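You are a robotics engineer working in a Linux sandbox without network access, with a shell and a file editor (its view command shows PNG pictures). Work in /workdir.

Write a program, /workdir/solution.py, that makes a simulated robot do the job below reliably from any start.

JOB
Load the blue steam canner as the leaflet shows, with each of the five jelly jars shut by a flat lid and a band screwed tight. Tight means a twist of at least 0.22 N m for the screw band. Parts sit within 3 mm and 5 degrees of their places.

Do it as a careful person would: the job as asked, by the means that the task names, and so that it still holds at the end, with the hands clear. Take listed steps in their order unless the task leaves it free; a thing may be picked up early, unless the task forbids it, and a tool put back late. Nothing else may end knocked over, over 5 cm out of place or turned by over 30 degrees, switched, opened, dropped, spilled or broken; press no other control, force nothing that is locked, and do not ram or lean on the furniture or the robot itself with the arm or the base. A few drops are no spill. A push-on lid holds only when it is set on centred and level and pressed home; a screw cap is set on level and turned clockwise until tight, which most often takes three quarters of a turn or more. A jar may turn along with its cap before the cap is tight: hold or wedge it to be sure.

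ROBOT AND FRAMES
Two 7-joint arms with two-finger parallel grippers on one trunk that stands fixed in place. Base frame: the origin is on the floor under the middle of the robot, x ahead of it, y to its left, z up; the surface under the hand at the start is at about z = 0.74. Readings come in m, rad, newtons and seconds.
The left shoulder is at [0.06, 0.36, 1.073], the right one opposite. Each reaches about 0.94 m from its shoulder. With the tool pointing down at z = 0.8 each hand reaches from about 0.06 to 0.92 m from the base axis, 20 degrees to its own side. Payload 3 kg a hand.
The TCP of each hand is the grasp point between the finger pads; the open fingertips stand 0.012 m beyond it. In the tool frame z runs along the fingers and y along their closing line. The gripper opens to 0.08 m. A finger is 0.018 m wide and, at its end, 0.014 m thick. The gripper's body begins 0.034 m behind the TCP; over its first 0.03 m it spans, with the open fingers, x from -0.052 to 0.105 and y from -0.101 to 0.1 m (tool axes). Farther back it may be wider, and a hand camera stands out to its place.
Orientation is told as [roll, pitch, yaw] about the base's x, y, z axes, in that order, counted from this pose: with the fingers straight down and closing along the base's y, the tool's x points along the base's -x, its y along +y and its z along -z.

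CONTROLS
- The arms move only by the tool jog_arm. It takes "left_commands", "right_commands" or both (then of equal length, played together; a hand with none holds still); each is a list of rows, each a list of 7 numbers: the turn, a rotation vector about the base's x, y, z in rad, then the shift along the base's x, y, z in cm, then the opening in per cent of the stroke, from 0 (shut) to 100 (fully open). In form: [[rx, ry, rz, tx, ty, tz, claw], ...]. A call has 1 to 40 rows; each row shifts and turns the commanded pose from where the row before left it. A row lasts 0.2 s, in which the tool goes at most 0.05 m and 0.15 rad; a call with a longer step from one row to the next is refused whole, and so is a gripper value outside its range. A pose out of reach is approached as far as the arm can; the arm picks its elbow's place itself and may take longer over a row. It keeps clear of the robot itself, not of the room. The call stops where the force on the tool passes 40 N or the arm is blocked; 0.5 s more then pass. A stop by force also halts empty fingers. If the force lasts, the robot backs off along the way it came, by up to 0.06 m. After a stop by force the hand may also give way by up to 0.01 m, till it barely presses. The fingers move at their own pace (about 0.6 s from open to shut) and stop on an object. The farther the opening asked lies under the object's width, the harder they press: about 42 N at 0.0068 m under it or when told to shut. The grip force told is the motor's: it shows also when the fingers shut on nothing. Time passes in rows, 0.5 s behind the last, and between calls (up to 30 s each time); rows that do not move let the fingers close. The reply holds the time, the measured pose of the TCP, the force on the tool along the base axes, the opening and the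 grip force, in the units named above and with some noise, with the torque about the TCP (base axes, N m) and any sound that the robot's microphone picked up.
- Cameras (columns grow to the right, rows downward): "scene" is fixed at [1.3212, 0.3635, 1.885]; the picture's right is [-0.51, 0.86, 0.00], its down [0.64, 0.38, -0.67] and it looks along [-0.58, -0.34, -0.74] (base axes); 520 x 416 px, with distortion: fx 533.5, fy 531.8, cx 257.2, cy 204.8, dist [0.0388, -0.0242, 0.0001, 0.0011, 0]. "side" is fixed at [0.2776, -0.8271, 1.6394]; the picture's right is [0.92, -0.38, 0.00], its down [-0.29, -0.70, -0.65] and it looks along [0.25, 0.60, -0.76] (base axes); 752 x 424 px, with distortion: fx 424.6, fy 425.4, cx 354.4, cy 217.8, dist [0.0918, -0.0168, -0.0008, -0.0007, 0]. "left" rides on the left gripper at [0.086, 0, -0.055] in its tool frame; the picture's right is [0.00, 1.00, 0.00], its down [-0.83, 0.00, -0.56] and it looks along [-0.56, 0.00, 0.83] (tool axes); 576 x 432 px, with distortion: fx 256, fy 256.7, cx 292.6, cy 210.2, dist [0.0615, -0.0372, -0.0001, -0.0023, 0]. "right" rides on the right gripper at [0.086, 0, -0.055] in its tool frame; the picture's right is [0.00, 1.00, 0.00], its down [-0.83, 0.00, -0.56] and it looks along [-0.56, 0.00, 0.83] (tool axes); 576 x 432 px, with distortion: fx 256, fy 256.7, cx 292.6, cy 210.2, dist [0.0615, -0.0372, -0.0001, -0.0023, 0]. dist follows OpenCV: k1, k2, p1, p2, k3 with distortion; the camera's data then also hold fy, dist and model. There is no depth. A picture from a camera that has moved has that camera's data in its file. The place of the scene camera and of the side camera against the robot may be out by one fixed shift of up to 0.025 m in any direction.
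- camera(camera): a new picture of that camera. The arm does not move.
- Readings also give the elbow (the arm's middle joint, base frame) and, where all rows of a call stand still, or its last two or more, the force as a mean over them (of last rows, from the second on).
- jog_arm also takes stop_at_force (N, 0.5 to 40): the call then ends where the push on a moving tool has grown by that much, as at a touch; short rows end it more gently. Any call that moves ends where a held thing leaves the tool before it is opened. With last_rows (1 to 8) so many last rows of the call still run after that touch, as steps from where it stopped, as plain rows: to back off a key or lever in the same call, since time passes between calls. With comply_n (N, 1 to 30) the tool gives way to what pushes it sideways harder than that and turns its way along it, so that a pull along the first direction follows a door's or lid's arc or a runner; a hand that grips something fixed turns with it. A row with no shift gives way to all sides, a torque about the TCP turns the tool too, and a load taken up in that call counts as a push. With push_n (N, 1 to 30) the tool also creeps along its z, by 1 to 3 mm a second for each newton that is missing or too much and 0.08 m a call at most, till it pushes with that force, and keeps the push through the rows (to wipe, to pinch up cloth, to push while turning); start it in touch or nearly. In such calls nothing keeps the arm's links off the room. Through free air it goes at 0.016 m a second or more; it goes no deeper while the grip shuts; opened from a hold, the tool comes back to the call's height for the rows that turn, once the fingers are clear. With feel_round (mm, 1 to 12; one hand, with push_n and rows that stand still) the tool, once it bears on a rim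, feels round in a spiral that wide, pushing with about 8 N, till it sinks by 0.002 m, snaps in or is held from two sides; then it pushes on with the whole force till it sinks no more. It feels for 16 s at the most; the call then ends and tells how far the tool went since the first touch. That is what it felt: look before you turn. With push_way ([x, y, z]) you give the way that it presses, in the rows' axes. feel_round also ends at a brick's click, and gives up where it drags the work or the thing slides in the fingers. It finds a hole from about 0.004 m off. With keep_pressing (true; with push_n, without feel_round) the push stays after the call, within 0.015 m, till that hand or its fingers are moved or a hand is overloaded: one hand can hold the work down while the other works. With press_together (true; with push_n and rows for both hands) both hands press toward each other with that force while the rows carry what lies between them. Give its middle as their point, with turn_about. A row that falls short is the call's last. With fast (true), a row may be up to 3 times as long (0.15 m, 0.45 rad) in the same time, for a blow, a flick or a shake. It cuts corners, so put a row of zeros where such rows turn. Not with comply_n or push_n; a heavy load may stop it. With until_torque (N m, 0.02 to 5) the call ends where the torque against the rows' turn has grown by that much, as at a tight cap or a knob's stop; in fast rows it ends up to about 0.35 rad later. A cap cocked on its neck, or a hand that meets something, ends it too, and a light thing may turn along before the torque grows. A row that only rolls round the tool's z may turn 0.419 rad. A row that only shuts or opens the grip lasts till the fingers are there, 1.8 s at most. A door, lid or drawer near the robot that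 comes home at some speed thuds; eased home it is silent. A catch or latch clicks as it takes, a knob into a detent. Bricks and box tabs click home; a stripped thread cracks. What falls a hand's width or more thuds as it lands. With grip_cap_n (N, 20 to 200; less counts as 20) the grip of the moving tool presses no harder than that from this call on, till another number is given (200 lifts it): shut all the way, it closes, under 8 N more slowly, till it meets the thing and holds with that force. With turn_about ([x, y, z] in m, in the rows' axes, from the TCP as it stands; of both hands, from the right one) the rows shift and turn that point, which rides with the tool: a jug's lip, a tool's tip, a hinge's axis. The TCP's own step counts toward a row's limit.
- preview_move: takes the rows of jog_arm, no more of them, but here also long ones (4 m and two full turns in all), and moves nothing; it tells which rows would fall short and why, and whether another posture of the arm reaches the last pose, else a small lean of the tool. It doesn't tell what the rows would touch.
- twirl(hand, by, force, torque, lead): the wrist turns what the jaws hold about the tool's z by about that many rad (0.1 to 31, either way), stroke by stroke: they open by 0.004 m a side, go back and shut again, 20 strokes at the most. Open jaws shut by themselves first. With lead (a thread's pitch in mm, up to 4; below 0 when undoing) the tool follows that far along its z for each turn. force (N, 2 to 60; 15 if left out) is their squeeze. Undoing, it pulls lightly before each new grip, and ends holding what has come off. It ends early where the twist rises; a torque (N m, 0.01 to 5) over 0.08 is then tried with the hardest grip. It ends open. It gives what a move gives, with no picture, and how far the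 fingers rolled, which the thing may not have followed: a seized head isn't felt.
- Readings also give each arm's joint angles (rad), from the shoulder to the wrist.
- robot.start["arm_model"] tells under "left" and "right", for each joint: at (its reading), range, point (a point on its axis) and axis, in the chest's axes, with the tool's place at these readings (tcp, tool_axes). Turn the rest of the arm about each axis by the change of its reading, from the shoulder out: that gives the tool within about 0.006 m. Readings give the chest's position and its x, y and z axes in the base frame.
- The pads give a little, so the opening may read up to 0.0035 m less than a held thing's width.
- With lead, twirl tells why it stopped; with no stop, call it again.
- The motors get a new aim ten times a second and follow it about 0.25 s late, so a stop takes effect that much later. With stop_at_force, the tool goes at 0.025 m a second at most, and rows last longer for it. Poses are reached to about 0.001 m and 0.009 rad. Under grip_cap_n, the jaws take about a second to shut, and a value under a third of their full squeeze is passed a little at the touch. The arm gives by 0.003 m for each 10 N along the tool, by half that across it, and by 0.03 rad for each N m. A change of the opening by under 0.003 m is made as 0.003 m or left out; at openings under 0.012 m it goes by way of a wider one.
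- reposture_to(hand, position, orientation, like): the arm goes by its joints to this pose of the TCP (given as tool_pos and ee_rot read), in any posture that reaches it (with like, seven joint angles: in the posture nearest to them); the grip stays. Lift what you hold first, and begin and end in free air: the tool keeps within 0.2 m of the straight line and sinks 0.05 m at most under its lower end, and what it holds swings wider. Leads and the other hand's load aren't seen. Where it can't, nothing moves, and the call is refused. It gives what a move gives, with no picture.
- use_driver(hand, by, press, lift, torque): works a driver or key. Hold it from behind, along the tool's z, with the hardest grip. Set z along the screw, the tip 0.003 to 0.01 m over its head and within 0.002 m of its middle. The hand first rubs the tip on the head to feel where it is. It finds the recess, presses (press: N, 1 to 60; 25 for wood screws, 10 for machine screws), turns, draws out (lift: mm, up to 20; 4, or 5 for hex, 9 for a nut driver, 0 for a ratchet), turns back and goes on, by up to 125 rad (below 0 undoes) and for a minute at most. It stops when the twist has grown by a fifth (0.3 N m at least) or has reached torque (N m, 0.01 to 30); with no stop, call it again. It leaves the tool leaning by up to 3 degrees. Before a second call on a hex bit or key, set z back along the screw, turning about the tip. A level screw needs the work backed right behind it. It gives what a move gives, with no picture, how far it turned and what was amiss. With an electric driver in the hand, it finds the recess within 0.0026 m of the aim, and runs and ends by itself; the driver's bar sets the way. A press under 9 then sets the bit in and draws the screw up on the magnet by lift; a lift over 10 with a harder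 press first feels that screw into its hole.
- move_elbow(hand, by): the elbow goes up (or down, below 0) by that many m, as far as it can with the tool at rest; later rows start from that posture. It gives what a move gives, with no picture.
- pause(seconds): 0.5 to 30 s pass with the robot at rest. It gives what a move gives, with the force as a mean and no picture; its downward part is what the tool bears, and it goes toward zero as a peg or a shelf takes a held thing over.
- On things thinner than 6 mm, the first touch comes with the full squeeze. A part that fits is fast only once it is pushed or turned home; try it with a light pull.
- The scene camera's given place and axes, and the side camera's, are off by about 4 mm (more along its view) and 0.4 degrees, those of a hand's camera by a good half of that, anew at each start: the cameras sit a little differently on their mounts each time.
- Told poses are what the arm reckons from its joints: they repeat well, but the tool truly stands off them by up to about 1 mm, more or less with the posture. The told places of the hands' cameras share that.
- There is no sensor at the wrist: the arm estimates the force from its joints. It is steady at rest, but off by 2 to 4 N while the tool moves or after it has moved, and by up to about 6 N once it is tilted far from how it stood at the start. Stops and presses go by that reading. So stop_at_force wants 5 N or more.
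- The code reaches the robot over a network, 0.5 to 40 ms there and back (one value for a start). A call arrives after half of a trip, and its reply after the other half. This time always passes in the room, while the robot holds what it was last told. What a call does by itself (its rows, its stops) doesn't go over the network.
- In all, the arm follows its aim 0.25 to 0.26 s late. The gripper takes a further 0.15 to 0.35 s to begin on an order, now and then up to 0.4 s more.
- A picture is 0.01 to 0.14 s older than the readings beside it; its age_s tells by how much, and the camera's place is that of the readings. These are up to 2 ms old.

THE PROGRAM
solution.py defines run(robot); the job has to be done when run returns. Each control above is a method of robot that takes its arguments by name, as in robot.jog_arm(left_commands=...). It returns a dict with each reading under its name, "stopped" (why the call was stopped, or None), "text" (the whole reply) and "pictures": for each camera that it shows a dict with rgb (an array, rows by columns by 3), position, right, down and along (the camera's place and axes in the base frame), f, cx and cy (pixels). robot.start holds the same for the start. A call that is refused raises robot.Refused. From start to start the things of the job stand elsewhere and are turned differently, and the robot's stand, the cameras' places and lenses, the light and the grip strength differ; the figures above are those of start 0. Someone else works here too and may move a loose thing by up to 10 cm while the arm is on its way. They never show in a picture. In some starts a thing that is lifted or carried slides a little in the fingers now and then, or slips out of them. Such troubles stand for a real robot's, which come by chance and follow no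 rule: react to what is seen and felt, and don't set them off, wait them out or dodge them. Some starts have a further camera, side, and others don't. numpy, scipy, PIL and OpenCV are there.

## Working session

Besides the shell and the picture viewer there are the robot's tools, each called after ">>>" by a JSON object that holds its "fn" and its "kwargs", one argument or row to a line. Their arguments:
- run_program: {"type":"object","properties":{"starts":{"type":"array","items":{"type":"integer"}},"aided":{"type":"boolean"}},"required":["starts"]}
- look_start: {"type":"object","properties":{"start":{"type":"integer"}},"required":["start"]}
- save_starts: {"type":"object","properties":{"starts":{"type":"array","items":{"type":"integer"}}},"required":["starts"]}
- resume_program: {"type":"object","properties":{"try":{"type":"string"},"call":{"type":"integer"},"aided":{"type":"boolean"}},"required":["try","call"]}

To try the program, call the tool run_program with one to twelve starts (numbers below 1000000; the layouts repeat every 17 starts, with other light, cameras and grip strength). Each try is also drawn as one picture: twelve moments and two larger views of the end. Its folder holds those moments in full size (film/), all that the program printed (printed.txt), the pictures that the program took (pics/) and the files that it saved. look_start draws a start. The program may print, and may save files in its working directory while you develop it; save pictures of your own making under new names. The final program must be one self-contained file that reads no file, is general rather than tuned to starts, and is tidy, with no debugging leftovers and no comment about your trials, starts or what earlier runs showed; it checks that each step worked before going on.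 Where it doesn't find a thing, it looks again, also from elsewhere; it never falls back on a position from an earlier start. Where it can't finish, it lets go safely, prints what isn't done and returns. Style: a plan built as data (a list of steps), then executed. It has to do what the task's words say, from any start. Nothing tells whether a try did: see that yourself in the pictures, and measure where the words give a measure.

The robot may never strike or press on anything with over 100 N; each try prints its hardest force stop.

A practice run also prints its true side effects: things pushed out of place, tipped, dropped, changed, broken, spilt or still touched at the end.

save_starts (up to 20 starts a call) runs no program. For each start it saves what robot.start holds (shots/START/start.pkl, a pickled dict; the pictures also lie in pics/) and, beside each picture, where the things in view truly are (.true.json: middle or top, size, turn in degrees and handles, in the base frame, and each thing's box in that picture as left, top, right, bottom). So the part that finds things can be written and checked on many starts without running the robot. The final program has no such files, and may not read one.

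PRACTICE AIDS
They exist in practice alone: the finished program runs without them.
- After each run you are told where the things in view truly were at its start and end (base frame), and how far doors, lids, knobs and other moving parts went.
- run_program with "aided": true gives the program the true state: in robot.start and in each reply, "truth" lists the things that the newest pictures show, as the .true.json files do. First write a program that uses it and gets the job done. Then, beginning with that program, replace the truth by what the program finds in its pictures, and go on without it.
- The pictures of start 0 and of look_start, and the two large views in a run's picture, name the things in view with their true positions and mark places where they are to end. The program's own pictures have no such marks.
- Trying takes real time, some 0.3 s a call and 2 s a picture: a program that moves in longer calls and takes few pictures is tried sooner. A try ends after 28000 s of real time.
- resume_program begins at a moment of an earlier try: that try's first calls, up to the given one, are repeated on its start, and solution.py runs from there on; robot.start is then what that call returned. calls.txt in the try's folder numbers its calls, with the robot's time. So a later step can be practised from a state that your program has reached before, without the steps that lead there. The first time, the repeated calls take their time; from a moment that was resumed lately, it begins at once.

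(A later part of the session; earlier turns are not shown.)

```bash
cd /workdir/dev; cat head.py consts.py motion.py plan.py debug.py
```

```text
import itertools
from collections import namedtuple

import cv2
import numpy as np
from scipy import ndimage
from scipy.optimize import least_squares
from scipy.spatial.transform import Rotation

TABLE = 0.74
UP = np.array([0.0, 0.0, 1.0])
TOOL_DOWN = np.diag([-1.0, 1.0, -1.0])


def unit(v):
    v = np.asarray(v, float)
    return v / np.linalg.norm(v, axis=-1, keepdims=True)


def turn(vector):
    return Rotation.from_rotvec(vector).as_matrix()


def heading(angle):
    return np.stack([np.cos(angle), np.sin(angle), np.zeros_like(angle)], -1)


def wrap(angle):
    return (angle + np.pi) % (2 * np.pi) - np.pi


def at(point, z):
    return np.array([point[0], point[1], z], float)


def apart(a, b):
    """The level distance between points."""
    return np.linalg.norm(np.asarray(a)[..., :2] - np.asarray(b)[..., :2], axis=-1)


def bearing(point, origin):
    return np.arctan2(point[1] - origin[1], point[0] - origin[0])


# A finger from its tip to its root: z in the tool's axes, then its inner and outer face from the jaw's opening.
FINGER = [(0.012, -0.001, 0.015), (-0.010, 0.0, 0.018), (-0.030, 0.006, 0.030), (-0.045, 0.0, 0.036)]
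POCKET_RADIUS, HOLE_RADIUS, PLATE = 0.060, 0.016, 0.011
DIAL_RADIUS, DIAL_HALF, STEM_RADIUS, STEM_TIP = 0.0196, 0.005, 0.003, 0.042
RAIL, JAR_RIM, KNOB_TOP, FINGERTIP = 0.758, 0.813, 0.094, 0.012
CRUISE, HIGH = 0.895, 0.935
PROBES = np.array([(0, 0, 0), (1, 0, 0), (-1, 0, 0), (0, 1, 0), (0, -1, 0), (2, 0, 0), (-2, 0, 0)])
MIDDLE = np.array([0.7, 0.0, TABLE])
YAWS = np.radians(np.arange(-180, 180, 6))
EASY_POSTURE = [0.0, -0.55, 0.0, 2.7, 0.0, 1.0, 0.0]
SIDEWAYS_POSTURE = [0.4, 0.3, -0.3, 2.3, 1.4, 1.6, -2.0]

# How a round thing looks: its edges as circles (radius, height over its foot) and how well they must fit,
# then a circle on it, its colour there and the share of the circle that must show it.
Look = namedtuple("Look", "circles fit probe colour share")
LOOKS = {
    "pan": Look([(0.110, 0.0375), (0.1045, 0.0375), (0.0963, 0.026)], 0.12, (0.106, 0.035), "blue", 0.1),
    "rack": Look([(0.0936, 0.011), (0.011, 0.060)], 0.2, (0.080, 0.011), "metal", 0.3),
    "knob": Look([(0.0105, 0.060), (0.011, 0.049)], 0.18, (0.006, 0.060), "black", 0.3),
    "jar": Look([(0.0193, 0.058), (0.0222, 0.058), (0.0193, 0.051)], 0.22, (0.014, 0.055), "jelly", 0.25),
    "lid": Look([(0.023, 0.003), (0.023, 0.0028), (0.0186, 0.003)], 0.3, (0.012, 0.002), "metal", 0.5),
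    "band": Look([(0.0182, 0.013), (0.0258, 0.013)], 0.25, (0.022, 0.013), "gold", 0.4),
    "shut jar": Look([(0.0182, 0.061), (0.0258, 0.061)], 0.25, (0.022, 0.061), "gold", 0.4),
    "dial": Look([(0.0191, 0.1045)], 0.25, (0.01, 0.1045), "metal", 0.0),
    "dome": Look([(0.018, 0.094), (0.0053, 0.094), (0.018, 0.080)], 0.25, (0.012, 0.094), "black", 0.0),
    "block": Look([(0.0036, 0.027)], 0.1, (0.0, 0.027), "spot", 0.0),
}

# A thing that may lie anyhow, about its middle and along its axis: half its height, its rims (radius, level and how
# much of them shows from the far end), its wall (radius, from, to), coloured rings (radius, level, colour), the ways
# in which it rests (tilt of the axis, height of the middle) and how well it must fit.
Body = namedtuple("Body", "half rims wall patches rests fit")
BODIES = {
    "thermometer": Body(0.005, [(0.0191, 0.005, 0.5), (0.0196, -0.005, 0.5)], (0.003, -0.042, -0.007),
                        [(0.0157, 0.0, "metal")], [(3.14, 0.005), (1.13, 0.02), (0.26, 0.0406)], 0.165),
    "jar": Body(0.029, [(0.0193, 0.022, 0.5), (0.0222, 0.029, 0.5), (0.0235, -0.025, 0.5)], (0.0235, -0.025, 0.011),
                [(0.012, 0.0, "jelly")], [(0, 0.029), (1.57, 0.0255), (3.14, 0.029)], 0.12),
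    "lid": Body(0.002, [(0.023, 0.001, 0.5), (0.023, -0.001, 0.5), (0.0186, 0.001, 0), (0.0186, -0.001, 0)],
                (0.023, -0.001, 0.001), [(0.021, 0.001, "metal"), (0.021, -0.001, "jelly")],
                [(0, 0.002), (0, 0.01), (0, 0.02), (0.2, 0.006), (0.45, 0.013), (0.45, 0.019)], 0.33),
    "band": Body(0.0065, [(0.0258, 0.0065, 0.5), (0.0182, 0.0065, 1), (0.0258, -0.0065, 0.5), (0.0235, -0.0065, 0)],
                 (0.0258, -0.0065, 0.0065), [(0.0245, 0.0, "gold")],
                 [(0, 0.0065), (3.14, 0.0065), (0, 0.0145), (0.3, 0.013), (2.84, 0.013), (1.57, 0.0258)], 0.25),
}

# How a part is handled: how many there are, the height of the grip over its foot, its width there, the jaws'
# opening round it, how far the hand may lean, and the height of its foot when it sits in the canner.
Part = namedtuple("Part", "count grip width opening lean seat")
PARTS = {
    "rack": Part(1, 0.056, 0.0215, 0.040, 0.55, 0.744),
    "jar": Part(5, 0.045, 0.051, 0.064, 0.45, 0.755),
    "lid": Part(5, 0.0105, 0.044, 0.058, 0.0, 0.8115),
    "band": Part(5, 0.015, 0.050, 0.062, 0.0, 0.8076),
    "dome": Part(1, 0.087, 0.0355, 0.056, 0.55, 0.768),
}

# What is seen of a jar in each of its states: the kind of look and the height of that look's foot.
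TOPS = {"jar": ("jar", 0.755), "lid": ("lid", 0.8115), "tight": ("shut jar", 0.755)}

# The room that a thing takes, as rings round its foot: inner radius, outer radius, height.
SHAPES = {
    "pan": [(0.095, 0.111, 0.038)],
    "rack": [(-1, 0.094, 0.024), (-1, 0.011, 0.062)],
    "jar": [(-1, 0.026, 0.061)],
    "lid": [(-1, 0.023, 0.003)],
    "band": [(-1, 0.026, 0.013)],
    "dome": [(-1, 0.103, 0.055), (-1, 0.085, 0.068), (-1, 0.05, 0.076), (-1, 0.018, 0.094)],
    "block": [(-1, 0.034, 0.027)],
    "rail": [(-1, 0.012, 0.0), (-1, 0.031, -0.010)],
    "meter": [(-1, 0.032, 0.040), (-1, 0.02, 0.0505)],
    "bump": [(-1, 0.0, 0.003)],
}


class Trouble(Exception):
    """A step went wrong and has to be looked at again."""


class OutOfReach(Trouble):
    """An arm fell short of a pose."""


def require(condition, trouble):
    if not condition:
        raise Trouble(trouble)


def attitude(yaw, lean=0.0):
    """Tool axes: turned by yaw, the fingers leaning by lean towards the side away from the camera."""
    return turn(np.multiply.outer(yaw, UP)) @ turn([0, -lean, 0]) @ TOOL_DOWN


def yaw_of(axes):
    """The turn about the vertical that is left of these tool axes once they are set upright."""
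    _, _, z, w = Rotation.from_matrix(axes @ TOOL_DOWN).as_quat()
    return wrap(2 * np.arctan2(z, w))


def upright_lean(axis):
    """The hand's lean at which an axis, given in the tool's axes, points up."""
    return np.arctan2(-axis[0], -axis[2])


def hand_outline(opening):
    """Points on the fingers and the gripper's body, in the tool's axes."""
    z, inner, outer = np.array(FINGER[2::-1]).T
    fingers = [(x, side * (opening / 2 + np.interp(level, z, face)), level) for level in np.linspace(z[0], z[-1], 7)
               for face in (inner, outer) for x in (-0.009, 0.0, 0.009) for side in (-1, 1)]
    body = level_grid([0, 0, -0.034], (0.03, 0.1), 0.02).reshape(-1, 3)
    mount = level_grid([0.027, 0, -0.034], (0.08, 0.03), 0.02).reshape(-1, 3)
    return np.concatenate([fingers, body, mount, mount[:4] - 0.04 * UP, mount[-4:] - 0.04 * UP])


def grip_point(kind, foot):
    """Where a part is gripped; on the lids' rail there is room to take it deeper between the fingers."""
    return foot + (0.005 if foot[2] > RAIL - 0.001 else PARTS[kind].grip) * UP


# What a hand holds: its kind, how far under the grip its foot hangs, and the hand's pose for putting it back.
Hold = namedtuple("Hold", "kind drop origin axes")


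class Arm:
    """One arm with its gripper and camera. Both arms share the robot's newest readings."""

    def __init__(self, robot, readings, name):
        self.robot, self.readings, self.name = robot, readings, name
        self.side = 1.0 if name == "left" else -1.0
        self.home = np.array([0.42, self.side * 0.42, 1.05])
        self.shoulder = np.add(readings["arm_model"][name]["point"][0], readings["chest position"])
        self.camera, self.hold, self.lobby, self.opening = Camera(), None, None, self.width

    def read(self, key):
        return np.array(self.readings[f"{self.name}_{key}"], float)

    pos = property(lambda self: self.read("tool_pos"))
    width = property(lambda self: float(self.read("width")))
    axes = property(lambda self: Rotation.from_euler("xyz", self.read("ee_rot")).as_matrix() @ TOOL_DOWN)

    def call(self, control, **arguments):
        reply = getattr(self.robot, control)(**arguments)
        self.readings.update(reply)
        return reply

    def easy_yaw(self, point):
        """The yaw at which the last joint is in the middle of its range."""
        return bearing(point, self.shoulder) - self.side * np.pi / 4

    def stretch(self, point, axes):
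        """The distance from the shoulder to the wrist."""
        fingers = axes[..., 2]
        flange = point - 0.207 * fingers - self.shoulder
        along = (flange * fingers).sum(-1, keepdims=True)
        return np.hypot(along[..., 0], np.linalg.norm(flange - along * fingers, axis=-1) - 0.088)

    def within_reach(self, point, axes):
        """The point, drawn in towards the shoulder as far as the arm needs it."""
        while self.stretch(point, axes) > 0.704 and apart(point, self.shoulder) > 0.5:
            point = point - 0.002 * heading(bearing(point, self.shoulder))
        return point

    def row(self, spin=(0, 0, 0), shift=(0, 0, 0)):
        return [*map(float, spin), *(100 * float(value) for value in shift), min(100.0, self.opening / 0.0008)]

    def path(self, poses, step):
        """The hand's pose, then poses at most a row apart through the given ones, within the last joint's range."""
        path = [(self.pos, self.axes)]
        for pose in poses:
            ends = path[-1], pose
            yaws = [self.easy_yaw(point) + wrap(yaw_of(axes) - self.easy_yaw(point)) for point, axes in ends]
            first, last = (turn(-yaw * UP) @ axes for yaw, (_, axes) in zip(yaws, ends))
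            tip, way = Rotation.from_matrix(last @ first.T).as_rotvec(), ends[1][0] - ends[0][0]
            count = int(max(np.linalg.norm(way) / step, np.hypot(yaws[1] - yaws[0], np.linalg.norm(tip)) / 0.139)) + 1
            path += [(ends[0][0] + share * way, turn(np.interp(share, (0, 1), yaws) * UP) @ turn(share * tip) @ first)
                     for share in np.arange(1, count + 1) / count]
        return path

    def rows(self, poses, step):
        path = self.path(poses, step)
        return [self.row(Rotation.from_matrix(b[1] @ a[1].T).as_rotvec(), b[0] - a[0]) for a, b in zip(path, path[1:])]

    def jog(self, rows, **options):
        """Play the rows until they are stopped or fall short; returns the last reply."""
        for first in range(0, len(rows), 40):
            reply = self.call("jog_arm", **{f"{self.name}_commands": rows[first:first + 40]}, **options)
            if reply["stopped"] or "out of reach" in reply["text"]:
                break
        return reply

    def follow(self, poses, step=0.045):
        """Go through these poses in free air and come to rest."""
        reply = self.jog(self.rows(poses, step) + [self.row()] * 2)
        require(not reply["stopped"], f"the {self.name} arm was {reply['stopped']}")
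        if "out of reach" in reply["text"]:
            raise OutOfReach(f"the {self.name} arm doesn't reach there")

    def move(self, point, axes=None, step=0.045):
        self.follow([(point, self.axes if axes is None else axes)], step)

    def align(self, point, axes):
        """Go to a pose, then take out what the arm fell short by."""
        self.move(point, axes)
        if np.linalg.norm(self.pos - point) > 0.0003:
            self.move(point, axes)
        require(np.linalg.norm(self.pos - point) < 0.003, f"the {self.name} arm doesn't reach there")

    def creep(self, point, step=0.005, force=7):
        """Go slowly towards a point until something is touched; returns the way that is left."""
        self.jog(self.rows([(point, self.axes)], step), stop_at_force=force)
        return np.linalg.norm(self.pos - point)

    def reposture(self, point, axes, posture):
        orientation = Rotation.from_matrix(axes @ TOOL_DOWN).as_euler("xyz").tolist()
        reply = self.call("reposture_to", hand=self.name, position=point.tolist(), orientation=orientation, like=posture)
        require(not reply["stopped"], f"the {self.name} arm was {reply['stopped']}")

    def reach_in(self, point, axes):
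        """From home, lay the hand over by the joints in a lobby on its own side, then come in to the point."""
        lobby = np.array([max(point[0], 0.48), self.side * 0.26, 1.0])
        self.reposture(lobby, axes, SIDEWAYS_POSTURE)
        self.lobby = lobby
        self.follow([(point - 0.02 * axes[:, 2], axes), (point, axes)])

    def straighten(self):
        """Draw back or up, then go home by the joints, to a posture with the fingers down and the elbow up."""
        if self.lobby is not None:
            lobby, self.lobby = self.lobby, None
            self.jog(self.rows([(self.pos - 0.05 * self.axes[:, 2], self.axes), (lobby, self.axes)], 0.025))
        elif self.pos[2] < 0.97:
            self.jog(self.rows([(self.within_reach(at(self.pos, 0.99), self.axes), self.axes)], 0.03))
        self.reposture(self.home, attitude(0), EASY_POSTURE)

    def roll(self, angle):
        self.jog([self.row(self.axes[:, 2] * angle / 12)] * 12 + [self.row()] * 2)

    def grip(self, opening, force=200):
        self.opening = opening
        self.jog([self.row()], grip_cap_n=force)

    def holds(self, width):
        return abs(self.width - width) < 0.004

    def look(self):
        picture = self.call("camera", camera=self.name)["pictures"][self.name]
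        return View(picture, self.camera, self.pos, self.axes, self.width)


Step = namedtuple("Step", "name action")


def make_plan(job):
    plan = [
        Step("find the parts", job.survey),
        Step("check the right camera", lambda: job.calibrate_camera(job.right)),
        Step("rack into the pan", job.load_rack),
        Step("check the left camera", lambda: job.calibrate_camera(job.left)),
    ]
    plan += [Step(f"jar {n} into the rack", job.load_jar) for n in range(1, 6)]
    plan += [Step(f"lid {n} on its jar", job.load_lid) for n in range(1, 6)]
    for n in range(1, 6):
        plan.append(Step(f"band {n} on its jar", job.load_band))
        plan.append(Step(f"band {n} screwed down", job.screw_down))
        plan.append(Step(f"band {n} tight", job.tighten))
    return plan + [
        Step("rack in the pan's middle", job.centre_rack),
        Step("dome on the pan", job.load_dome),
        Step("thermometer into the dome", job.load_meter),
    ]


def carry_out(robot, job, step):
    """Try a step; after trouble, let go, look at the table anew and try again."""
    for attempt in range(12):
        try:
            job.second_try = attempt > 0
            if attempt:
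                job.let_go()
                job.survey()
            step.action()
            return True
        except (Trouble, robot.Refused) as trouble:
            print(f"{step.name}: {trouble}")
    return False


def run(robot):
    job = Job(robot)
    plan = make_plan(job)
    done = list(itertools.takewhile(lambda step: carry_out(robot, job, step), plan))
    try:
        job.let_go()
    except (Trouble, robot.Refused) as trouble:
        print(f"taking the hands clear: {trouble}")
    left = [step.name for step in plan[len(done):]]
    print(f"Not done: {', '.join(left)}." if left else "The canner is loaded.")


# ---- dev only
import pickle, time, functools, sys
_log = open("log.txt", "w"); _S = {"n": 0, "job": None, "tag": ""}
def LOG(*a):
    j = _S["job"]; print("%6.1f" % (j.left.readings["clock"] if j else 0), *a, file=_log, flush=True)
def _f(v):
    if isinstance(v, Arm): return v.name
    if isinstance(v, np.ndarray) and v.shape == (3, 3) and abs(np.linalg.det(v) - 1) < 0.01: return "A(%.2f,%.2f)" % (yaw_of(v), np.arcsin(np.clip(-v[2, 0], -1, 1)))
    if isinstance(v, (list, tuple)): return "[" + " ".join(_f(x) for x in v) + "]"
    if isinstance(v, np.ndarray): return str(np.round(v, 4)).replace("\n", "")
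    if isinstance(v, float): return "%.4f" % v
    if callable(v) or isinstance(v, View): return "_"
    return str(v)
_N = {"pan": "pan", "rack": "rack", "knob": "rack", "jar": "jelly", "shut jar": "jelly", "lid": "sealing", "band": "band", "tight band": "band", "dome": "dome", "meter": "thermo", "thermometer": "thermo", "dial": "thermo"}
def TRUE(kind, near):
    ts = [t for t in _S["job"].left.readings.get("truth", []) if _N.get(kind, "?") in t["name"]]
    if not ts: return None
    return min(ts, key=lambda t: np.linalg.norm(np.array([*t["centre"][:2], t["foot_top_z"][0]]) - near))
def TS(kind, near):
    t = TRUE(kind, near)
    return "" if not t else "true %s z%.3f yaw %d tilt %d" % (t["centre"][:2], t["foot_top_z"][0], t["yaw"], t["tilt"])
_init = Job.__init__
def __init(self, robot): _init(self, robot); _S["job"] = self
Job.__init__ = __init
_call = Arm.call
def __call(self, control, **k):
    try: r = _call(self, control, **k); _S["n"] += 1
    except self.robot.Refused as e: LOG('   REFUSED', self.name, _f(self.pos), self.read('joint angles'), _f(np.array(k.get('position', 0.))), _f(np.array(k.get('orientation', 0.))), e); raise
    if control == "camera":
        pic = dict(r["pictures"][self.name]); pic["rgb"] = cv2.imencode(".png", pic["rgb"])[1]
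        fr = sys._getframe(); names = []
        while fr: names.append(fr.f_code.co_name); fr = fr.f_back
        tag = next((n for n in names if n in ("survey", "calibrate_camera", "approach", "lower", "sight_round", "inspect", "gauge")), "check")
        pickle.dump({"pic": pic, "truth": r.get("truth"), "mount": self.camera.mount, "wood": self.camera.wood, "hand": self.name, "hold": self.hold and tuple(self.hold),
                     "state": {a: b for a, b in self.readings.items() if a not in ("pictures", "arm_model", "truth")}}, open("c%04d_%s_%s.pkl" % (_S["n"], _S["tag"], tag), "wb"))
    elif "out of reach" in r.get("text", ""): LOG("   #%d" % _S["n"], self.name, _f(self.pos), [l for l in r["text"].split("\n") if "out of reach" in l])
    elif control == "reposture_to": LOG("   #%d" % _S["n"], self.name, "reposture", _f(self.pos.round(2)), self.read("joint angles").round(1), r["stopped"] or "")
    elif r.get("stopped") or "push_n" in k or "until_torque" in k:
        LOG("   #%d" % _S["n"], self.name, control, {a: b for a, b in k.items() if "commands" not in a}, _f(self.pos), "yaw %.2f" % yaw_of(self.axes), "F", self.read("contact_force"), "T", self.read("torque"), "w %.4f" % self.width, (r.get("stopped") or "")[:110])
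    if "sound" in r.get("text", "") or "thud" in r.get("text", "") or "crack" in r.get("text", ""): LOG("   SOUND", [l for l in r["text"].split("\n") if "sound" in l or "thud" in l or "crack" in l])
    return r
Arm.call = __call
_locate = locate
def locate(view, kind, near, half):
    foot = _locate(view, kind, near, half)
    t = TRUE(kind, near if foot is None else foot); s = ""
    if t and foot is not None: s = "err %s z%.3f tilt %d" % (((foot[:2] - t["centre"][:2]) * 1e3).round(1), t["foot_top_z"][0], t["tilt"])
    LOG("#%d locate" % _S["n"], kind, "NONE near %s %s" % (_f(near), TS(kind, near)) if foot is None else "%s moved %s fit %.2f %s" % (_f(foot[:2]), ((foot - near)[:2] * 1e3).round(1), circle_fit(view, kind, foot[None])[0], s))
    return foot
_slide = slide_of
def slide_of(view, kind, foot):
    r = _slide(view, kind, foot); t = TRUE(kind, foot)
    LOG("#%d slide" % _S["n"], kind, "%.1f" % (r * 1e3), "true %s tilt %d" % (((np.array([*t["centre"][:2], t["foot_top_z"][0]]) - foot) * 1e3).round(1), t["tilt"]) if t else ""); return r
def TM():
    t = TRUE("meter", np.zeros(3)); return "true %s tilt %d" % (t["centre"], t["tilt"]) if t else ""
_fm = find_body
def TB(kind, m):
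    t = TRUE(kind, m); return "true %s tilt %d" % (t["centre"], t["tilt"]) if t else ""
def find_body(views, kind, near):
    f, d, s = _fm(views, kind, near); LOG("#%d find_body" % _S["n"], kind, "%.2f" % f, _f(d - 0.0185 * s * (kind == "thermometer")), "tilt %.1f" % np.degrees(np.arccos(s[2])), TB(kind, d)); return f, d, s
def _wrap(cls, name, after=None):
    f = getattr(cls, name)
    def g(self, *a, **k):
        r = f(self, *a, **k); LOG("#%d" % _S["n"], name, _f(a) if name != "lower" else a[0].hold.kind, "->", _f(r) if r is not None else "", after(self, *a) if after else ""); return r
    setattr(cls, name, g)
for _n in ("choose", "serve", "turn_rack", "sight_pocket", "find_loose", "sight_round"): _wrap(Job, _n)
_wrap(Job, "calibrate_camera", lambda j, a: "%s %s yaw %.1f %s" % ((a.camera.mount[:3] * 1e3).round(1), np.degrees(a.camera.mount[3:]).round(2), np.degrees(j.rack_yaw), TS("rack", j.pan)))
_wrap(Job, "grasp", lambda j, a, k, p, w: "at %s w %.4f %s" % (_f(a.pos), a.width, TS(k, p - 0.02 * UP)))
_wrap(Job, "lower", lambda j, a, s, *r: "at %s left %.1f %s" % (_f(a.pos), 1e3 * (a.pos[2] - a.hold.drop - s[2]), TS(a.hold.kind, s)))
_wrap(Job, "twist", lambda j, a, s: "%s %s | %s" % (_S.pop("tw", ""), TS("band", a.pos), TS("jar", a.pos)))
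_tf = Job.twist_felt
def __tf(j, n):
    r = _tf(j, n); _S["i"] = r if n > 3 else _S["i"]; _S["tw"] = _S.get("tw", "") + (" (%.2f,%.2f)" % tuple(r) if n > 3 else " %.2f,%.2f" % tuple(r - _S["i"])); return r
Job.twist_felt = __tf
_fr = Job.follow_rack
def __fr(j, v, angles):
    y = j.rack_yaw; _fr(j, v, angles); LOG("#%d follow_rack %.0f of %.0f yaw %.0f" % (_S["n"], np.degrees(j.rack_yaw - y), np.degrees(angles[-1] / 1.1), np.degrees(j.rack_yaw) % 72), TS("rack", j.pan), [(1e3 * apart(f, TRUE("jar", f)["centre"])).round(1) for f, s in zip(j.jars, j.pockets) if s != "empty" and TRUE("jar", f)])
Job.follow_rack = __fr
_g = Job.gauge
def __g(j, a, k, d0, s0):
    d, s = _g(j, a, k, d0, s0); m = a.pos + a.axes @ (d - 0.0185 * s * (k == "thermometer")); LOG("#%d gauge" % _S["n"], _f(d0), _f(s0), "->", _f(d), _f(s), _f(m), "tilt %.1f" % np.degrees(np.arccos((a.axes @ s)[2])), TB(k, m)); return d, s
Job.gauge = __g
_wrap(Job, "centre_lid", lambda j, a, s: "%s | %s" % (TS("lid", s), TS("jar", s))); _wrap(Job, "grip_across"); _wrap(Job, "set_aside", lambda j, a, *r: _f([a.hold.origin, a.hold.axes])); _wrap(Job, "insert_meter", lambda *a: TM())
_carry = carry_out
def carry_out(robot, job, step):
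    _S["tag"] = step.name.replace(" ", "-")[:8].strip("-"); t = time.process_time(); LOG("STEP #%d" % _S["n"], step.name); r = _carry(robot, job, step); LOG("   cpu %.1f" % (time.process_time() - t)); return r
_print = print
def print(*a, **k):
    if "file" not in k: LOG("PRINT #%d" % _S["n"], *a, _S.pop("tw", "")); _print(" ".join(str(x) for x in a)[:150])
    else: _print(*a, **k)
np.set_printoptions(suppress=True, legacy="1.25") if np.__version__ >= "2" else np.set_printoptions(suppress=True)

import glob as _glob
_carry2 = carry_out
def _save(job, step):
    d = {k: v for k, v in job.__dict__.items() if k not in ("left", "right", "views")}
    arms = {a.name: (a.camera.mount, a.camera.wood, a.hold and tuple(a.hold), a.opening) for a in (job.left, job.right)}
    pickle.dump((step.name, d, arms, job.left.readings["arm_model"]), open("state_%04d.pkl" % _S["n"], "wb"))
def carry_out(robot, job, step):
    _save(job, step); return _carry2(robot, job, step)
def restore(robot, folder, call):
    name, d, arms, model = pickle.load(open("/workdir/runs/%s/state_%04d.pkl" % (folder, call), "rb"))
    class R:
        start = {**robot.start, "arm_model": model}
        def __getattr__(self, k): return getattr(robot, k)
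    job = Job(R()); job.__dict__.update(d); job.second_try = False; job.misses = {k: [] for k in SHAPES}; _S["n"] = call
    for a in (job.left, job.right): a.camera.mount, a.camera.wood, h, a.opening = arms[a.name]; a.hold = h and Hold(*h)
    return name, job
def resume(robot, folder, call, count=99):
    name, job = restore(robot, folder, call); plan = make_plan(job); i = [s.name for s in plan].index(name)
    ok = all(carry_out(robot, job, s) for s in plan[i:i + count]); job.let_go(); print("resumed:", ok)
_run = run
def run(robot):
    try: _run(robot)
    except Exception:
        import traceback; LOG(traceback.format_exc()); _print("CRASH", traceback.format_exc()[-200:])
```

```bash
cd /workdir/dev; sed -n 1,370p job.py
```

```text
class Job:
    """What is known of the table and the canner, and the steps of the work."""

    def __init__(self, robot):
        readings = dict(robot.start)
        self.left, self.right = Arm(robot, readings, "left"), Arm(robot, readings, "right")
        self.pan = None
        self.rack, self.rack_yaw = None, None
        self.pockets = ["empty"] * 5
        self.jars = np.zeros((5, 3))
        self.dome = None
        self.meter = None
        self.missing = {kind: part.count for kind, part in PARTS.items()}
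        self.table = {kind: [] for kind in SHAPES}
        self.misses = {kind: [] for kind in SHAPES}
        self.views = []
        self.second_try = False

    # Getting about

    def other(self, arm):
        return self.right if arm is self.left else self.left

    def route(self, arm, point, axes):
        """Up, in from the leaflet and the edge of the reach, across while turning, out and down."""
        height = max(point[2], HIGH if self.dome is not None or arm.hold and arm.hold.kind == "dome" else CRUISE)
        swing = Rotation.from_matrix(axes @ arm.axes.T).magnitude()
        if apart(point, arm.pos) < 0.008 and swing < 0.05:
            return [(point, axes)]

        def inside(end):
            end = at(end, max(height, end[2]))
            end[0] = min(end[0], np.inf if self.pan is None else self.pan[0] + 0.02)
            return end - max(0.0, apart(end, arm.shoulder) - 0.70) * heading(bearing(end, arm.shoulder))

        poses = [(at(arm.pos, max(height, arm.pos[2])), arm.axes)]
        if apart(point, arm.pos) > 0.04 or swing > 0.2:
            poses += [(inside(arm.pos), arm.axes), (inside(point), axes)]
        poses += [(at(point, height), axes)]
        path = arm.path([(arm.within_reach(*pose), pose[1]) for pose in poses], 0.044)[1:]
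        return [(arm.within_reach(*pose), pose[1]) for pose in path] + [(point, axes)]

    def travel(self, arm, point, axes):
        """Take the route to a pose; where a joint comes to its end on the way, set out anew from home."""
        if arm.lobby is not None:
            arm.straighten()
        try:
            arm.follow(self.route(arm, point, axes))
        except OutOfReach:
            arm.straighten()
            arm.follow(self.route(arm, point, axes))

    def park(self, arm):
        """Take the hand home, out of the other one's way, and undo any drift of the elbow."""
        if np.linalg.norm(arm.pos - arm.home) > 0.02:
            self.travel(arm, arm.home, attitude(0))
        if abs(arm.read("joint angles") - EASY_POSTURE).max() > 0.55:
            arm.straighten()

    def arm_for(self, point, usual, reach=0.86):
        """The usual arm, unless only the other one gets there; the idle one is taken out of the way."""
        arm = min((usual, self.other(usual)), key=lambda one: max(reach, apart(point, one.shoulder)))
        self.park(self.other(arm))
        return arm

    def obstacles(self, point, spare, within):
        """Rings (x, y, inner radius, outer radius, top) for the things round a point, but for those within spare."""
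        things = [(kind, foot) for kind, feet in self.table.items() for foot in feet]
        things += [("jar", foot) for foot, state in zip(self.jars, self.pockets) if state != "empty"]
        things += [(kind, foot) for kind, foot in (("rack", self.rack), ("dome", self.dome)) if foot is not None]
        things = [(kind, foot) for kind, foot in things if apart(foot, point) >= spare] + [("pan", self.pan)]
        rings = [(*foot[:2], *radii, foot[2] + top) for kind, foot in things for *radii, top in SHAPES[kind]]
        return np.array([one for one in rings if apart(one, point) < one[3] + within]).reshape(-1, 5)

    def awkwardness(self, arm, point, yaws, lean, opening, spare=0.012):
        """How badly the hand fits at the point with each of the yaws; infinite where it can't."""
        axes = attitude(yaws, lean)
        hand = point + hand_outline(opening) @ axes.swapaxes(1, 2)
        rings = np.r_[self.obstacles(point, spare, 0.15), [(0, 0, -1, 9, TABLE - 0.001)]]
        away = apart(hand[:, :, None], rings)
        gaps = np.maximum(np.maximum(away - rings[:, 3], rings[:, 2] - away), hand[..., 2:] - rings[:, 4]).min(1)
        x, y, z = np.moveaxis(hand - self.pan, -1, 0)
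        leaflet = ((x - 0.15 - 0.36 * z) * (abs(y) < 0.3)).max(1).clip(0)
        roll = abs(wrap(yaws - arm.easy_yaw(point)))
        stretch = np.maximum(arm.stretch(point, axes), arm.stretch(point + 0.04 * UP, axes))
        cost = ((1 - gaps / 0.012).clip(0) ** 2).sum(1) + 15 * leaflet + 0.01 * roll ** 2 + lean ** 2
        cost += 20 * (stretch - 0.69).clip(0)
        return np.where((gaps.min(1) > -0.002) & (roll < 2.55) & (stretch < 0.706), cost, np.inf)

    def choose(self, arm, picks, place, opening, most):
        """The number of the pick that suits the hand best, and its attitudes there and at the place, with one lean."""
        options = []
        for lean in np.linspace(-most, most, 2 * round(most / 0.07) + 1):
            *costs, later = (self.awkwardness(arm, point, YAWS, lean, opening) for point in (*picks, place))
            options += [(cost.min() + later.min(), number, YAWS[[cost.argmin(), later.argmin()]], lean)
                        for number, cost in enumerate(costs)]
        cost, number, yaws, lean = min(options, key=lambda one: one[0])
        require(np.isfinite(cost), f"the {arm.name} hand has no room or reach there")
        return number, *attitude(yaws, lean)

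    # Looking

    def look_at(self, arm, point, roll, height, aside=0.0):
        yaw = arm.easy_yaw(point) + roll
        self.travel(arm, arm.within_reach(at(point, height) + aside * heading(yaw), attitude(yaw)), attitude(yaw))
        return arm.look()

    def seek(self, arm, near, find):
        """What find makes of the hand's view; where that is nothing, of views from other sides."""
        found, upright = find(arm.look()), turn(-yaw_of(arm.axes) * UP) @ arm.axes
        point = at(near, max(arm.pos[2] + 0.01, CRUISE - 0.02))
        for roll in sorted((1.6, 0.0, -1.6), key=lambda roll: -abs(wrap(arm.easy_yaw(near) + roll - yaw_of(arm.axes))))[:2]:
            if found is None:
                axes = turn((arm.easy_yaw(near) + roll) * UP) @ upright
                self.travel(arm, arm.within_reach(point, axes), axes)
                found = find(arm.look())
        return found

    def sight(self, arm, kind, near, half=0.012):
        foot = self.seek(arm, near, lambda view: locate(view, kind, near, half))
        require(foot is not None, f"the {kind} isn't where it was")
        return foot

    def sight_round(self, arm, kind, near, half=0.015):
        """A thing's foot as the mean of views from three sides."""
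        feet = [locate(self.look_at(arm, near, roll, HIGH), kind, near, half) for roll in (2.1, 0.0, -2.1)]
        feet = np.array([foot for foot in feet if foot is not None])
        require(len(feet) > 1 and np.ptp(feet, 0).max() < 0.005, f"the {kind} isn't where it was")
        return feet.mean(0)

    def survey(self):
        """Find the pan and all that still stands on the table."""
        self.views = []
        for arm in (self.left, self.right):
            self.overlook(arm, (0.52, arm.side * 0.28), -0.2)
        x, y, _ = self.find_pan(MIDDLE) if self.pan is None else self.pan
        for arm in (self.right, self.left):
            self.overlook(arm, (x - 0.2, y + arm.side * 0.1), -0.2)
            self.overlook(arm, (min(x - 0.02, 0.7), y + arm.side * 0.33), -0.1)
        foot = self.find_pan(None)
        require(foot is not None, "the pan isn't in view")
        self.move_pan(foot, 0.008)
        for kind, count in {**self.missing, "block": 1}.items():
            self.table[kind] = self.find_loose(kind, count)
        if not self.table["rail"]:
            pairs = [(a, b) for a, b in itertools.combinations(self.table["lid"], 2) if apart(a, b) < 0.07]
            self.table["rail"] = [a + share * (b - a) for a, b in pairs for share in np.linspace(-0.35, 1.35, 8)]
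        self.table["meter"] = self.find_glints()[:1]

    def find_pan(self, otherwise):
        """The pan's foot in the survey's views; once it is covered, going by the dome's knob."""
        kind, z = ("pan", TABLE) if self.dome is None else ("dome", self.dome[2])
        found = search(self.views, kind, at(MIDDLE, z), 0.32)
        return at(found[0][1], TABLE) if found else otherwise

    def overlook(self, arm, point, lean):
        self.park(self.other(arm))
        arm.opening = 0.08
        self.travel(arm, at(point, 1.06), attitude(0, lean))
        self.views.append(arm.look())

    def find_glints(self):
        """Places where the thermometer may be, the likeliest first: the leaflet and the table's edge glint too."""
        taken = [(self.pan, 0.11)] + [(foot, SHAPES[kind][0][1] + 0.008) for kind in PARTS for foot in self.table[kind]]
        front = min([self.pan[0] - 0.2] + [point[0] for point in self.table["rail"]]) - 0.03
        points = [point for _, point in search_patches(self.views, "metal", self.pan, (0.26, 0.66))
                  if point[0] > front and all(apart(point, foot) > radius for foot, radius in taken)]
        return sorted(points, key=lambda point: point[0] > self.pan[0] + 0.19 and abs(point[1] - self.pan[1]) < 0.24)

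    def move_pan(self, foot, slack=0.0):
        """Note where the pan is seen; what it holds goes along when it has really moved."""
        if self.pan is not None and apart(foot, self.pan) > 0.008 and self.rack is not None:
            self.rack, self.jars = self.rack + foot - self.pan, self.jars + foot - self.pan
            self.dome = None if self.dome is None else at(foot, self.dome[2])
        if self.pan is None or apart(foot, self.pan) > slack:
            self.pan = foot

    def doubt(self, kind, foot):
        """How much speaks against a find: lids belong on their rail, and a close look may have shown nothing."""
        return 0.05 * (foot[2] < RAIL) + 0.2 * sum(apart(foot, other) < 0.025 for other in self.misses[kind])

    def find_loose(self, kind, count):
        """The likeliest feet of so many parts; a mere patch of the right colour may be one that has fallen over."""
        if not count:
            return []
        levels, half = (RAIL, TABLE) if kind == "lid" else (TABLE,), (0.32, 0.66)
        found = [one for z in levels for one in search(self.views, kind, at(self.pan, z), half)]
        if kind in BODIES:
            patches = search_patches(self.views, LOOKS[kind].colour, self.pan, half)
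            found += [(0.15 * score, point) for score, point in patches]
        feet = []
        for _, foot in sorted(found, key=lambda one: self.doubt(kind, one[1]) - one[0]):
            near = min(apart(foot, arm.shoulder) for arm in (self.left, self.right)) < 0.92
            if near and apart(foot, self.pan) > 0.115 and all(apart(foot, other) > 0.04 for other in feet):
                feet.append(foot)
        return feet[:count]

    def calibrate_camera(self, arm):
        """Learn the true place of the hand's camera from three views of the rack's steam holes."""
        foot = self.loose("rack")[0] if self.rack is None else self.rack
        self.park(self.other(arm))
        found = calibrate([self.look_at(arm, foot, arm.side * roll, 0.88) for roll in (2, 0, -2)], foot)
        self.misses["rack"] += [] if found else [foot]
        require(found, "the rack's holes aren't clear")
        arm.camera.mount, foot, self.rack_yaw = found
        if self.rack is None:
            self.table["rack"] = [foot]
        else:
            self.rack = foot

    def loose(self, kind):
        require(self.table[kind], f"no {kind} is in view")
        return self.table[kind]

    # Taking and setting down

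    def approach(self, arm, kind, foot, axes, opening):
        """Hover close over a thing; returns its foot once two looks agree on it."""
        arm.opening, top = opening, LOOKS[kind].circles[-1 if kind == "rack" else 0][1]
        self.travel(arm, arm.within_reach(at(foot, max(CRUISE, foot[2] + top + 0.06)), axes), axes)
        first = self.sight(arm, kind, foot, 0.007 if kind == "knob" else 0.02)
        require(apart(first, foot) < 0.012, f"the {kind} has moved")
        self.travel(arm, first + (top + 0.026) * UP, axes)
        foot = self.sight(arm, kind, first, 0.008)
        require(apart(first, foot) < 0.006, f"the {kind} is moving")
        self.travel(arm, foot + (top + 0.022) * UP, axes)
        arm.align(foot + (top + 0.022) * UP, axes)
        return foot

    def grasp(self, arm, kind, point, width):
        """Close on a thing at this point; the fingertips may have to rest on the table for a lid, which digs in easily."""
        if kind == "lid" and arm.axes[2, 2] < -0.8:
            left = arm.creep(point + 0.005 * UP) + 0.005
            left = arm.creep(point, step=0.0004, force=5) if left < 0.007 else left
        else:
            left = arm.creep(point)
        if left > 0.0036:
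            self.table["bump"] += [arm.pos + arm.axes @ (0, side * (arm.width / 2 + 0.007), 0.012) for side in (-1, 1)]
            raise Trouble(f"the hand met something on its way to the {kind}")
        self.table["bump"] = []
        arm.grip(0.0, 20 if kind == "lid" else 200)
        require(arm.holds(width), f"the {kind} isn't properly between the fingers")

    def fetch(self, arm, kind, seat):
        """Take the handiest part of a kind off the table; returns the hand's attitude for setting it on the seat."""
        part, feet = PARTS[kind], self.loose(kind)
        self.park(self.other(arm))
        foot = feet[0]
        try:
            points = [grip_point(kind, foot) for foot in feet]
            number, pick, place = self.choose(arm, points, seat + part.grip * UP, part.opening, part.lean)
            foot = feet.pop(number)
            foot = self.approach(arm, kind, foot, pick, part.opening)
        except Trouble:
            if not (kind in BODIES and self.put_right(self.arm_for(foot, arm, 0.78), kind, foot)):
                self.misses[kind].append(foot)
            raise
        self.grasp(arm, kind, grip_point(kind, foot), part.width)
        arm.hold = Hold(kind, arm.pos[2] - foot[2], arm.pos, pick)
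        arm.move(arm.pos + 0.015 * UP, pick, step=0.008)
        require(arm.holds(part.width), f"the {kind} slipped out")
        return place

    def lower(self, arm, seat, axes, hover, depth, aim=None):
        """Set what the hand holds on its seat, which aim finds anew in a view; depth is how far it goes in.

        Where it lands on an edge instead, the places round about are tried in turn.
        """
        kind, drop = arm.hold.kind, max(arm.hold.drop, FINGERTIP)
        above = arm.within_reach(seat + (drop + hover) * UP, axes)
        for aside in PROBES * (0.0013 if kind == "band" else 0.0022):
            self.travel(arm, above, axes)
            require(arm.width > 0.01, f"the {kind} slipped out")
            view = arm.look()
            slide = 0.0 if kind == "lid" else slide_of(view, kind, arm.pos - drop * UP)
            if aim:
                found = aim(view)
                seat = self.seek(arm, seat, aim) if found is None else found
                require(seat is not None, f"the place for the {kind} isn't where it was")
            point = seat + (drop + slide) * UP + turn(yaw_of(axes) * UP) @ aside
            self.travel(arm, point + (depth + 0.005) * UP, axes)
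            arm.align(point + (depth + 0.005) * UP, axes)
            arm.creep(point - (min(0.004, depth / 2) + max(slide, 0.0)) * UP, step=0.0015, force=6)
            require(arm.width > 0.01, f"the {kind} slipped out")
            if arm.pos[2] - point[2] < np.clip(depth - 0.0013, 0.003, 0.006):
                return seat
        raise Trouble(f"the {kind} doesn't go into its place")

    def release(self, arm, opening, rise=0.05):
        arm.grip(opening)
        arm.hold = None
        arm.move(arm.pos + 0.02 * UP, step=0.01)
        arm.move(arm.within_reach(arm.pos + (rise - 0.02) * UP, arm.axes))

    def let_go(self):
        """Put back whatever is held, then take both hands clear."""
        for arm in sorted((self.left, self.right), key=lambda one: one.hold is not None):
            if arm.hold and arm.width > 0.003:
                self.travel(arm, arm.within_reach(arm.hold.origin + 0.08 * UP, arm.hold.axes), arm.hold.axes)
                arm.creep(at(arm.hold.origin, max(arm.hold.origin[2] - 0.001, TABLE + 0.014)), step=0.003)
            arm.hold = None
            if arm.opening == 0:
                arm.grip(min(0.08, arm.width + 0.012))
            if arm.lobby is None:
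                arm.jog(arm.rows([(arm.within_reach(arm.pos + 0.04 * UP, arm.axes), arm.axes)], 0.015))
            self.park(arm)

    # Things that lie anyhow

    def inspect(self, arm, kind, near):
        """The middle and axis of a thing near a point, from views all round it, or None."""
        rolls = np.array([2.3, 1.15, 0.0, -1.15, -2.3])
        cameras = near - 0.07 * heading(arm.easy_yaw(near) + rolls)
        height = CRUISE if self.dome is None else HIGH
        views = [self.look_at(arm, near, roll, height) for roll in rolls[apart(cameras, self.pan) > 0.11][:4]]
        fit, middle, axis = find_body(views, kind, near)
        return (middle, axis) if fit > BODIES[kind].fit else None

    def grip_across(self, arm, point, axis, opening, later):
        """The hand's best attitude for closing across an axis; later tells the cost of that axis in the tool's axes."""
        yaws = wrap(bearing(axis, UP) + YAWS)
        yaws, options = yaws[abs(attitude(yaws)[..., 1] @ axis) < 0.06], []
        for lean in np.linspace(-0.96, 0.96, 41):
            costs = self.awkwardness(arm, point, yaws, lean, opening)
            options += [(cost + later(axis @ axes), axes) for cost, axes in zip(costs, attitude(yaws, lean))
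                        if np.isfinite(cost)]
        require(options, f"the {arm.name} hand has no room or reach there")
        return min(options, key=lambda one: one[0])[1]

    def take(self, arm, kind, point, axes, width):
        """Come down on a thing, take it and draw it clear of the pan."""
        arm.opening = min(width + 0.016, 0.064)
        self.travel(arm, point + 0.052 * UP, axes)
        arm.align(point + 0.05 * UP, axes)
        self.grasp(arm, kind, point, width)
        arm.hold = Hold(kind, 0.0, arm.pos, axes)
        clear = max(0.0, 0.136 - apart(point, self.pan)) * heading(bearing(point, self.pan))
        arm.follow([(point + 0.008 * UP, axes), (point + 0.012 * UP + clear, axes)], step=0.008)
        require(arm.holds(width), f"the {kind} slipped out")

    def set_aside(self, arm, kind, height, lean):
        """Give what the hand holds a free spot that both arms reach as the place to put it back."""
        spots = level_grid(self.pan + (-0.09, -self.pan[1], height), (0.09, 0.3), 0.015).reshape(-1, 3)
        rings = self.obstacles(self.pan, 0.0, np.inf)
        room = (apart(spots[:, None], rings) - rings[:, 3]).min(1).clip(max=0.12)
        far = np.maximum(apart(spots, self.left.shoulder), apart(spots, self.right.shoulder))
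        spot = spots[np.argmax(room - 0.05 * far - (far - 0.76).clip(0))]
        yaws = arm.easy_yaw(spot) + np.r_[-2.3:-0.8:0.1, 0.9:2.4:0.1]
        arm.hold = Hold(kind, 0.0, spot, attitude(yaws[self.awkwardness(arm, spot, yaws, lean, 0.064).argmin()], lean))

    def face_off(self, arm, middle, lean, roll=0.0):
        """Hold a thing's middle before the other hand's open fingers, both hands leaning alike and this one rolled."""
        other, meeting = self.other(arm), np.array([self.pan[0] - 0.17, 0.0, CRUISE if lean < 1 else 1.0])
        axes, facing = (attitude(-one.side * np.pi / 2, lean) for one in (arm, other))
        axes, other.opening = axes @ turn(-arm.side * roll * UP), 0.066
        self.park(arm)
        arm.reach_in(meeting - axes @ middle, axes)
        other.reach_in(meeting - 0.07 * facing[:, 2], facing)

    def gauge(self, arm, kind, middle, axis):
        """Measure a thing in the hand from three sides; its middle and axis are in the tool's axes."""
        other, views = self.other(arm), [self.left.look(), self.right.look()]
        other.roll(-other.side * np.pi / 2)
        views.append(other.look())
        other.roll(other.side * np.pi / 2)
        poses = [(arm.pos + arm.axes @ middle, arm.axes @ turn([0, tip, 0]) @ axis) for tip in (0, -0.15, 0.15)]
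        fit, middle, axis = max((refine_body(views, kind, *pose) for pose in poses), key=lambda one: one[0])
        require(fit > 0.1 and arm.width > 0.003, f"the {kind} isn't in the hand")
```

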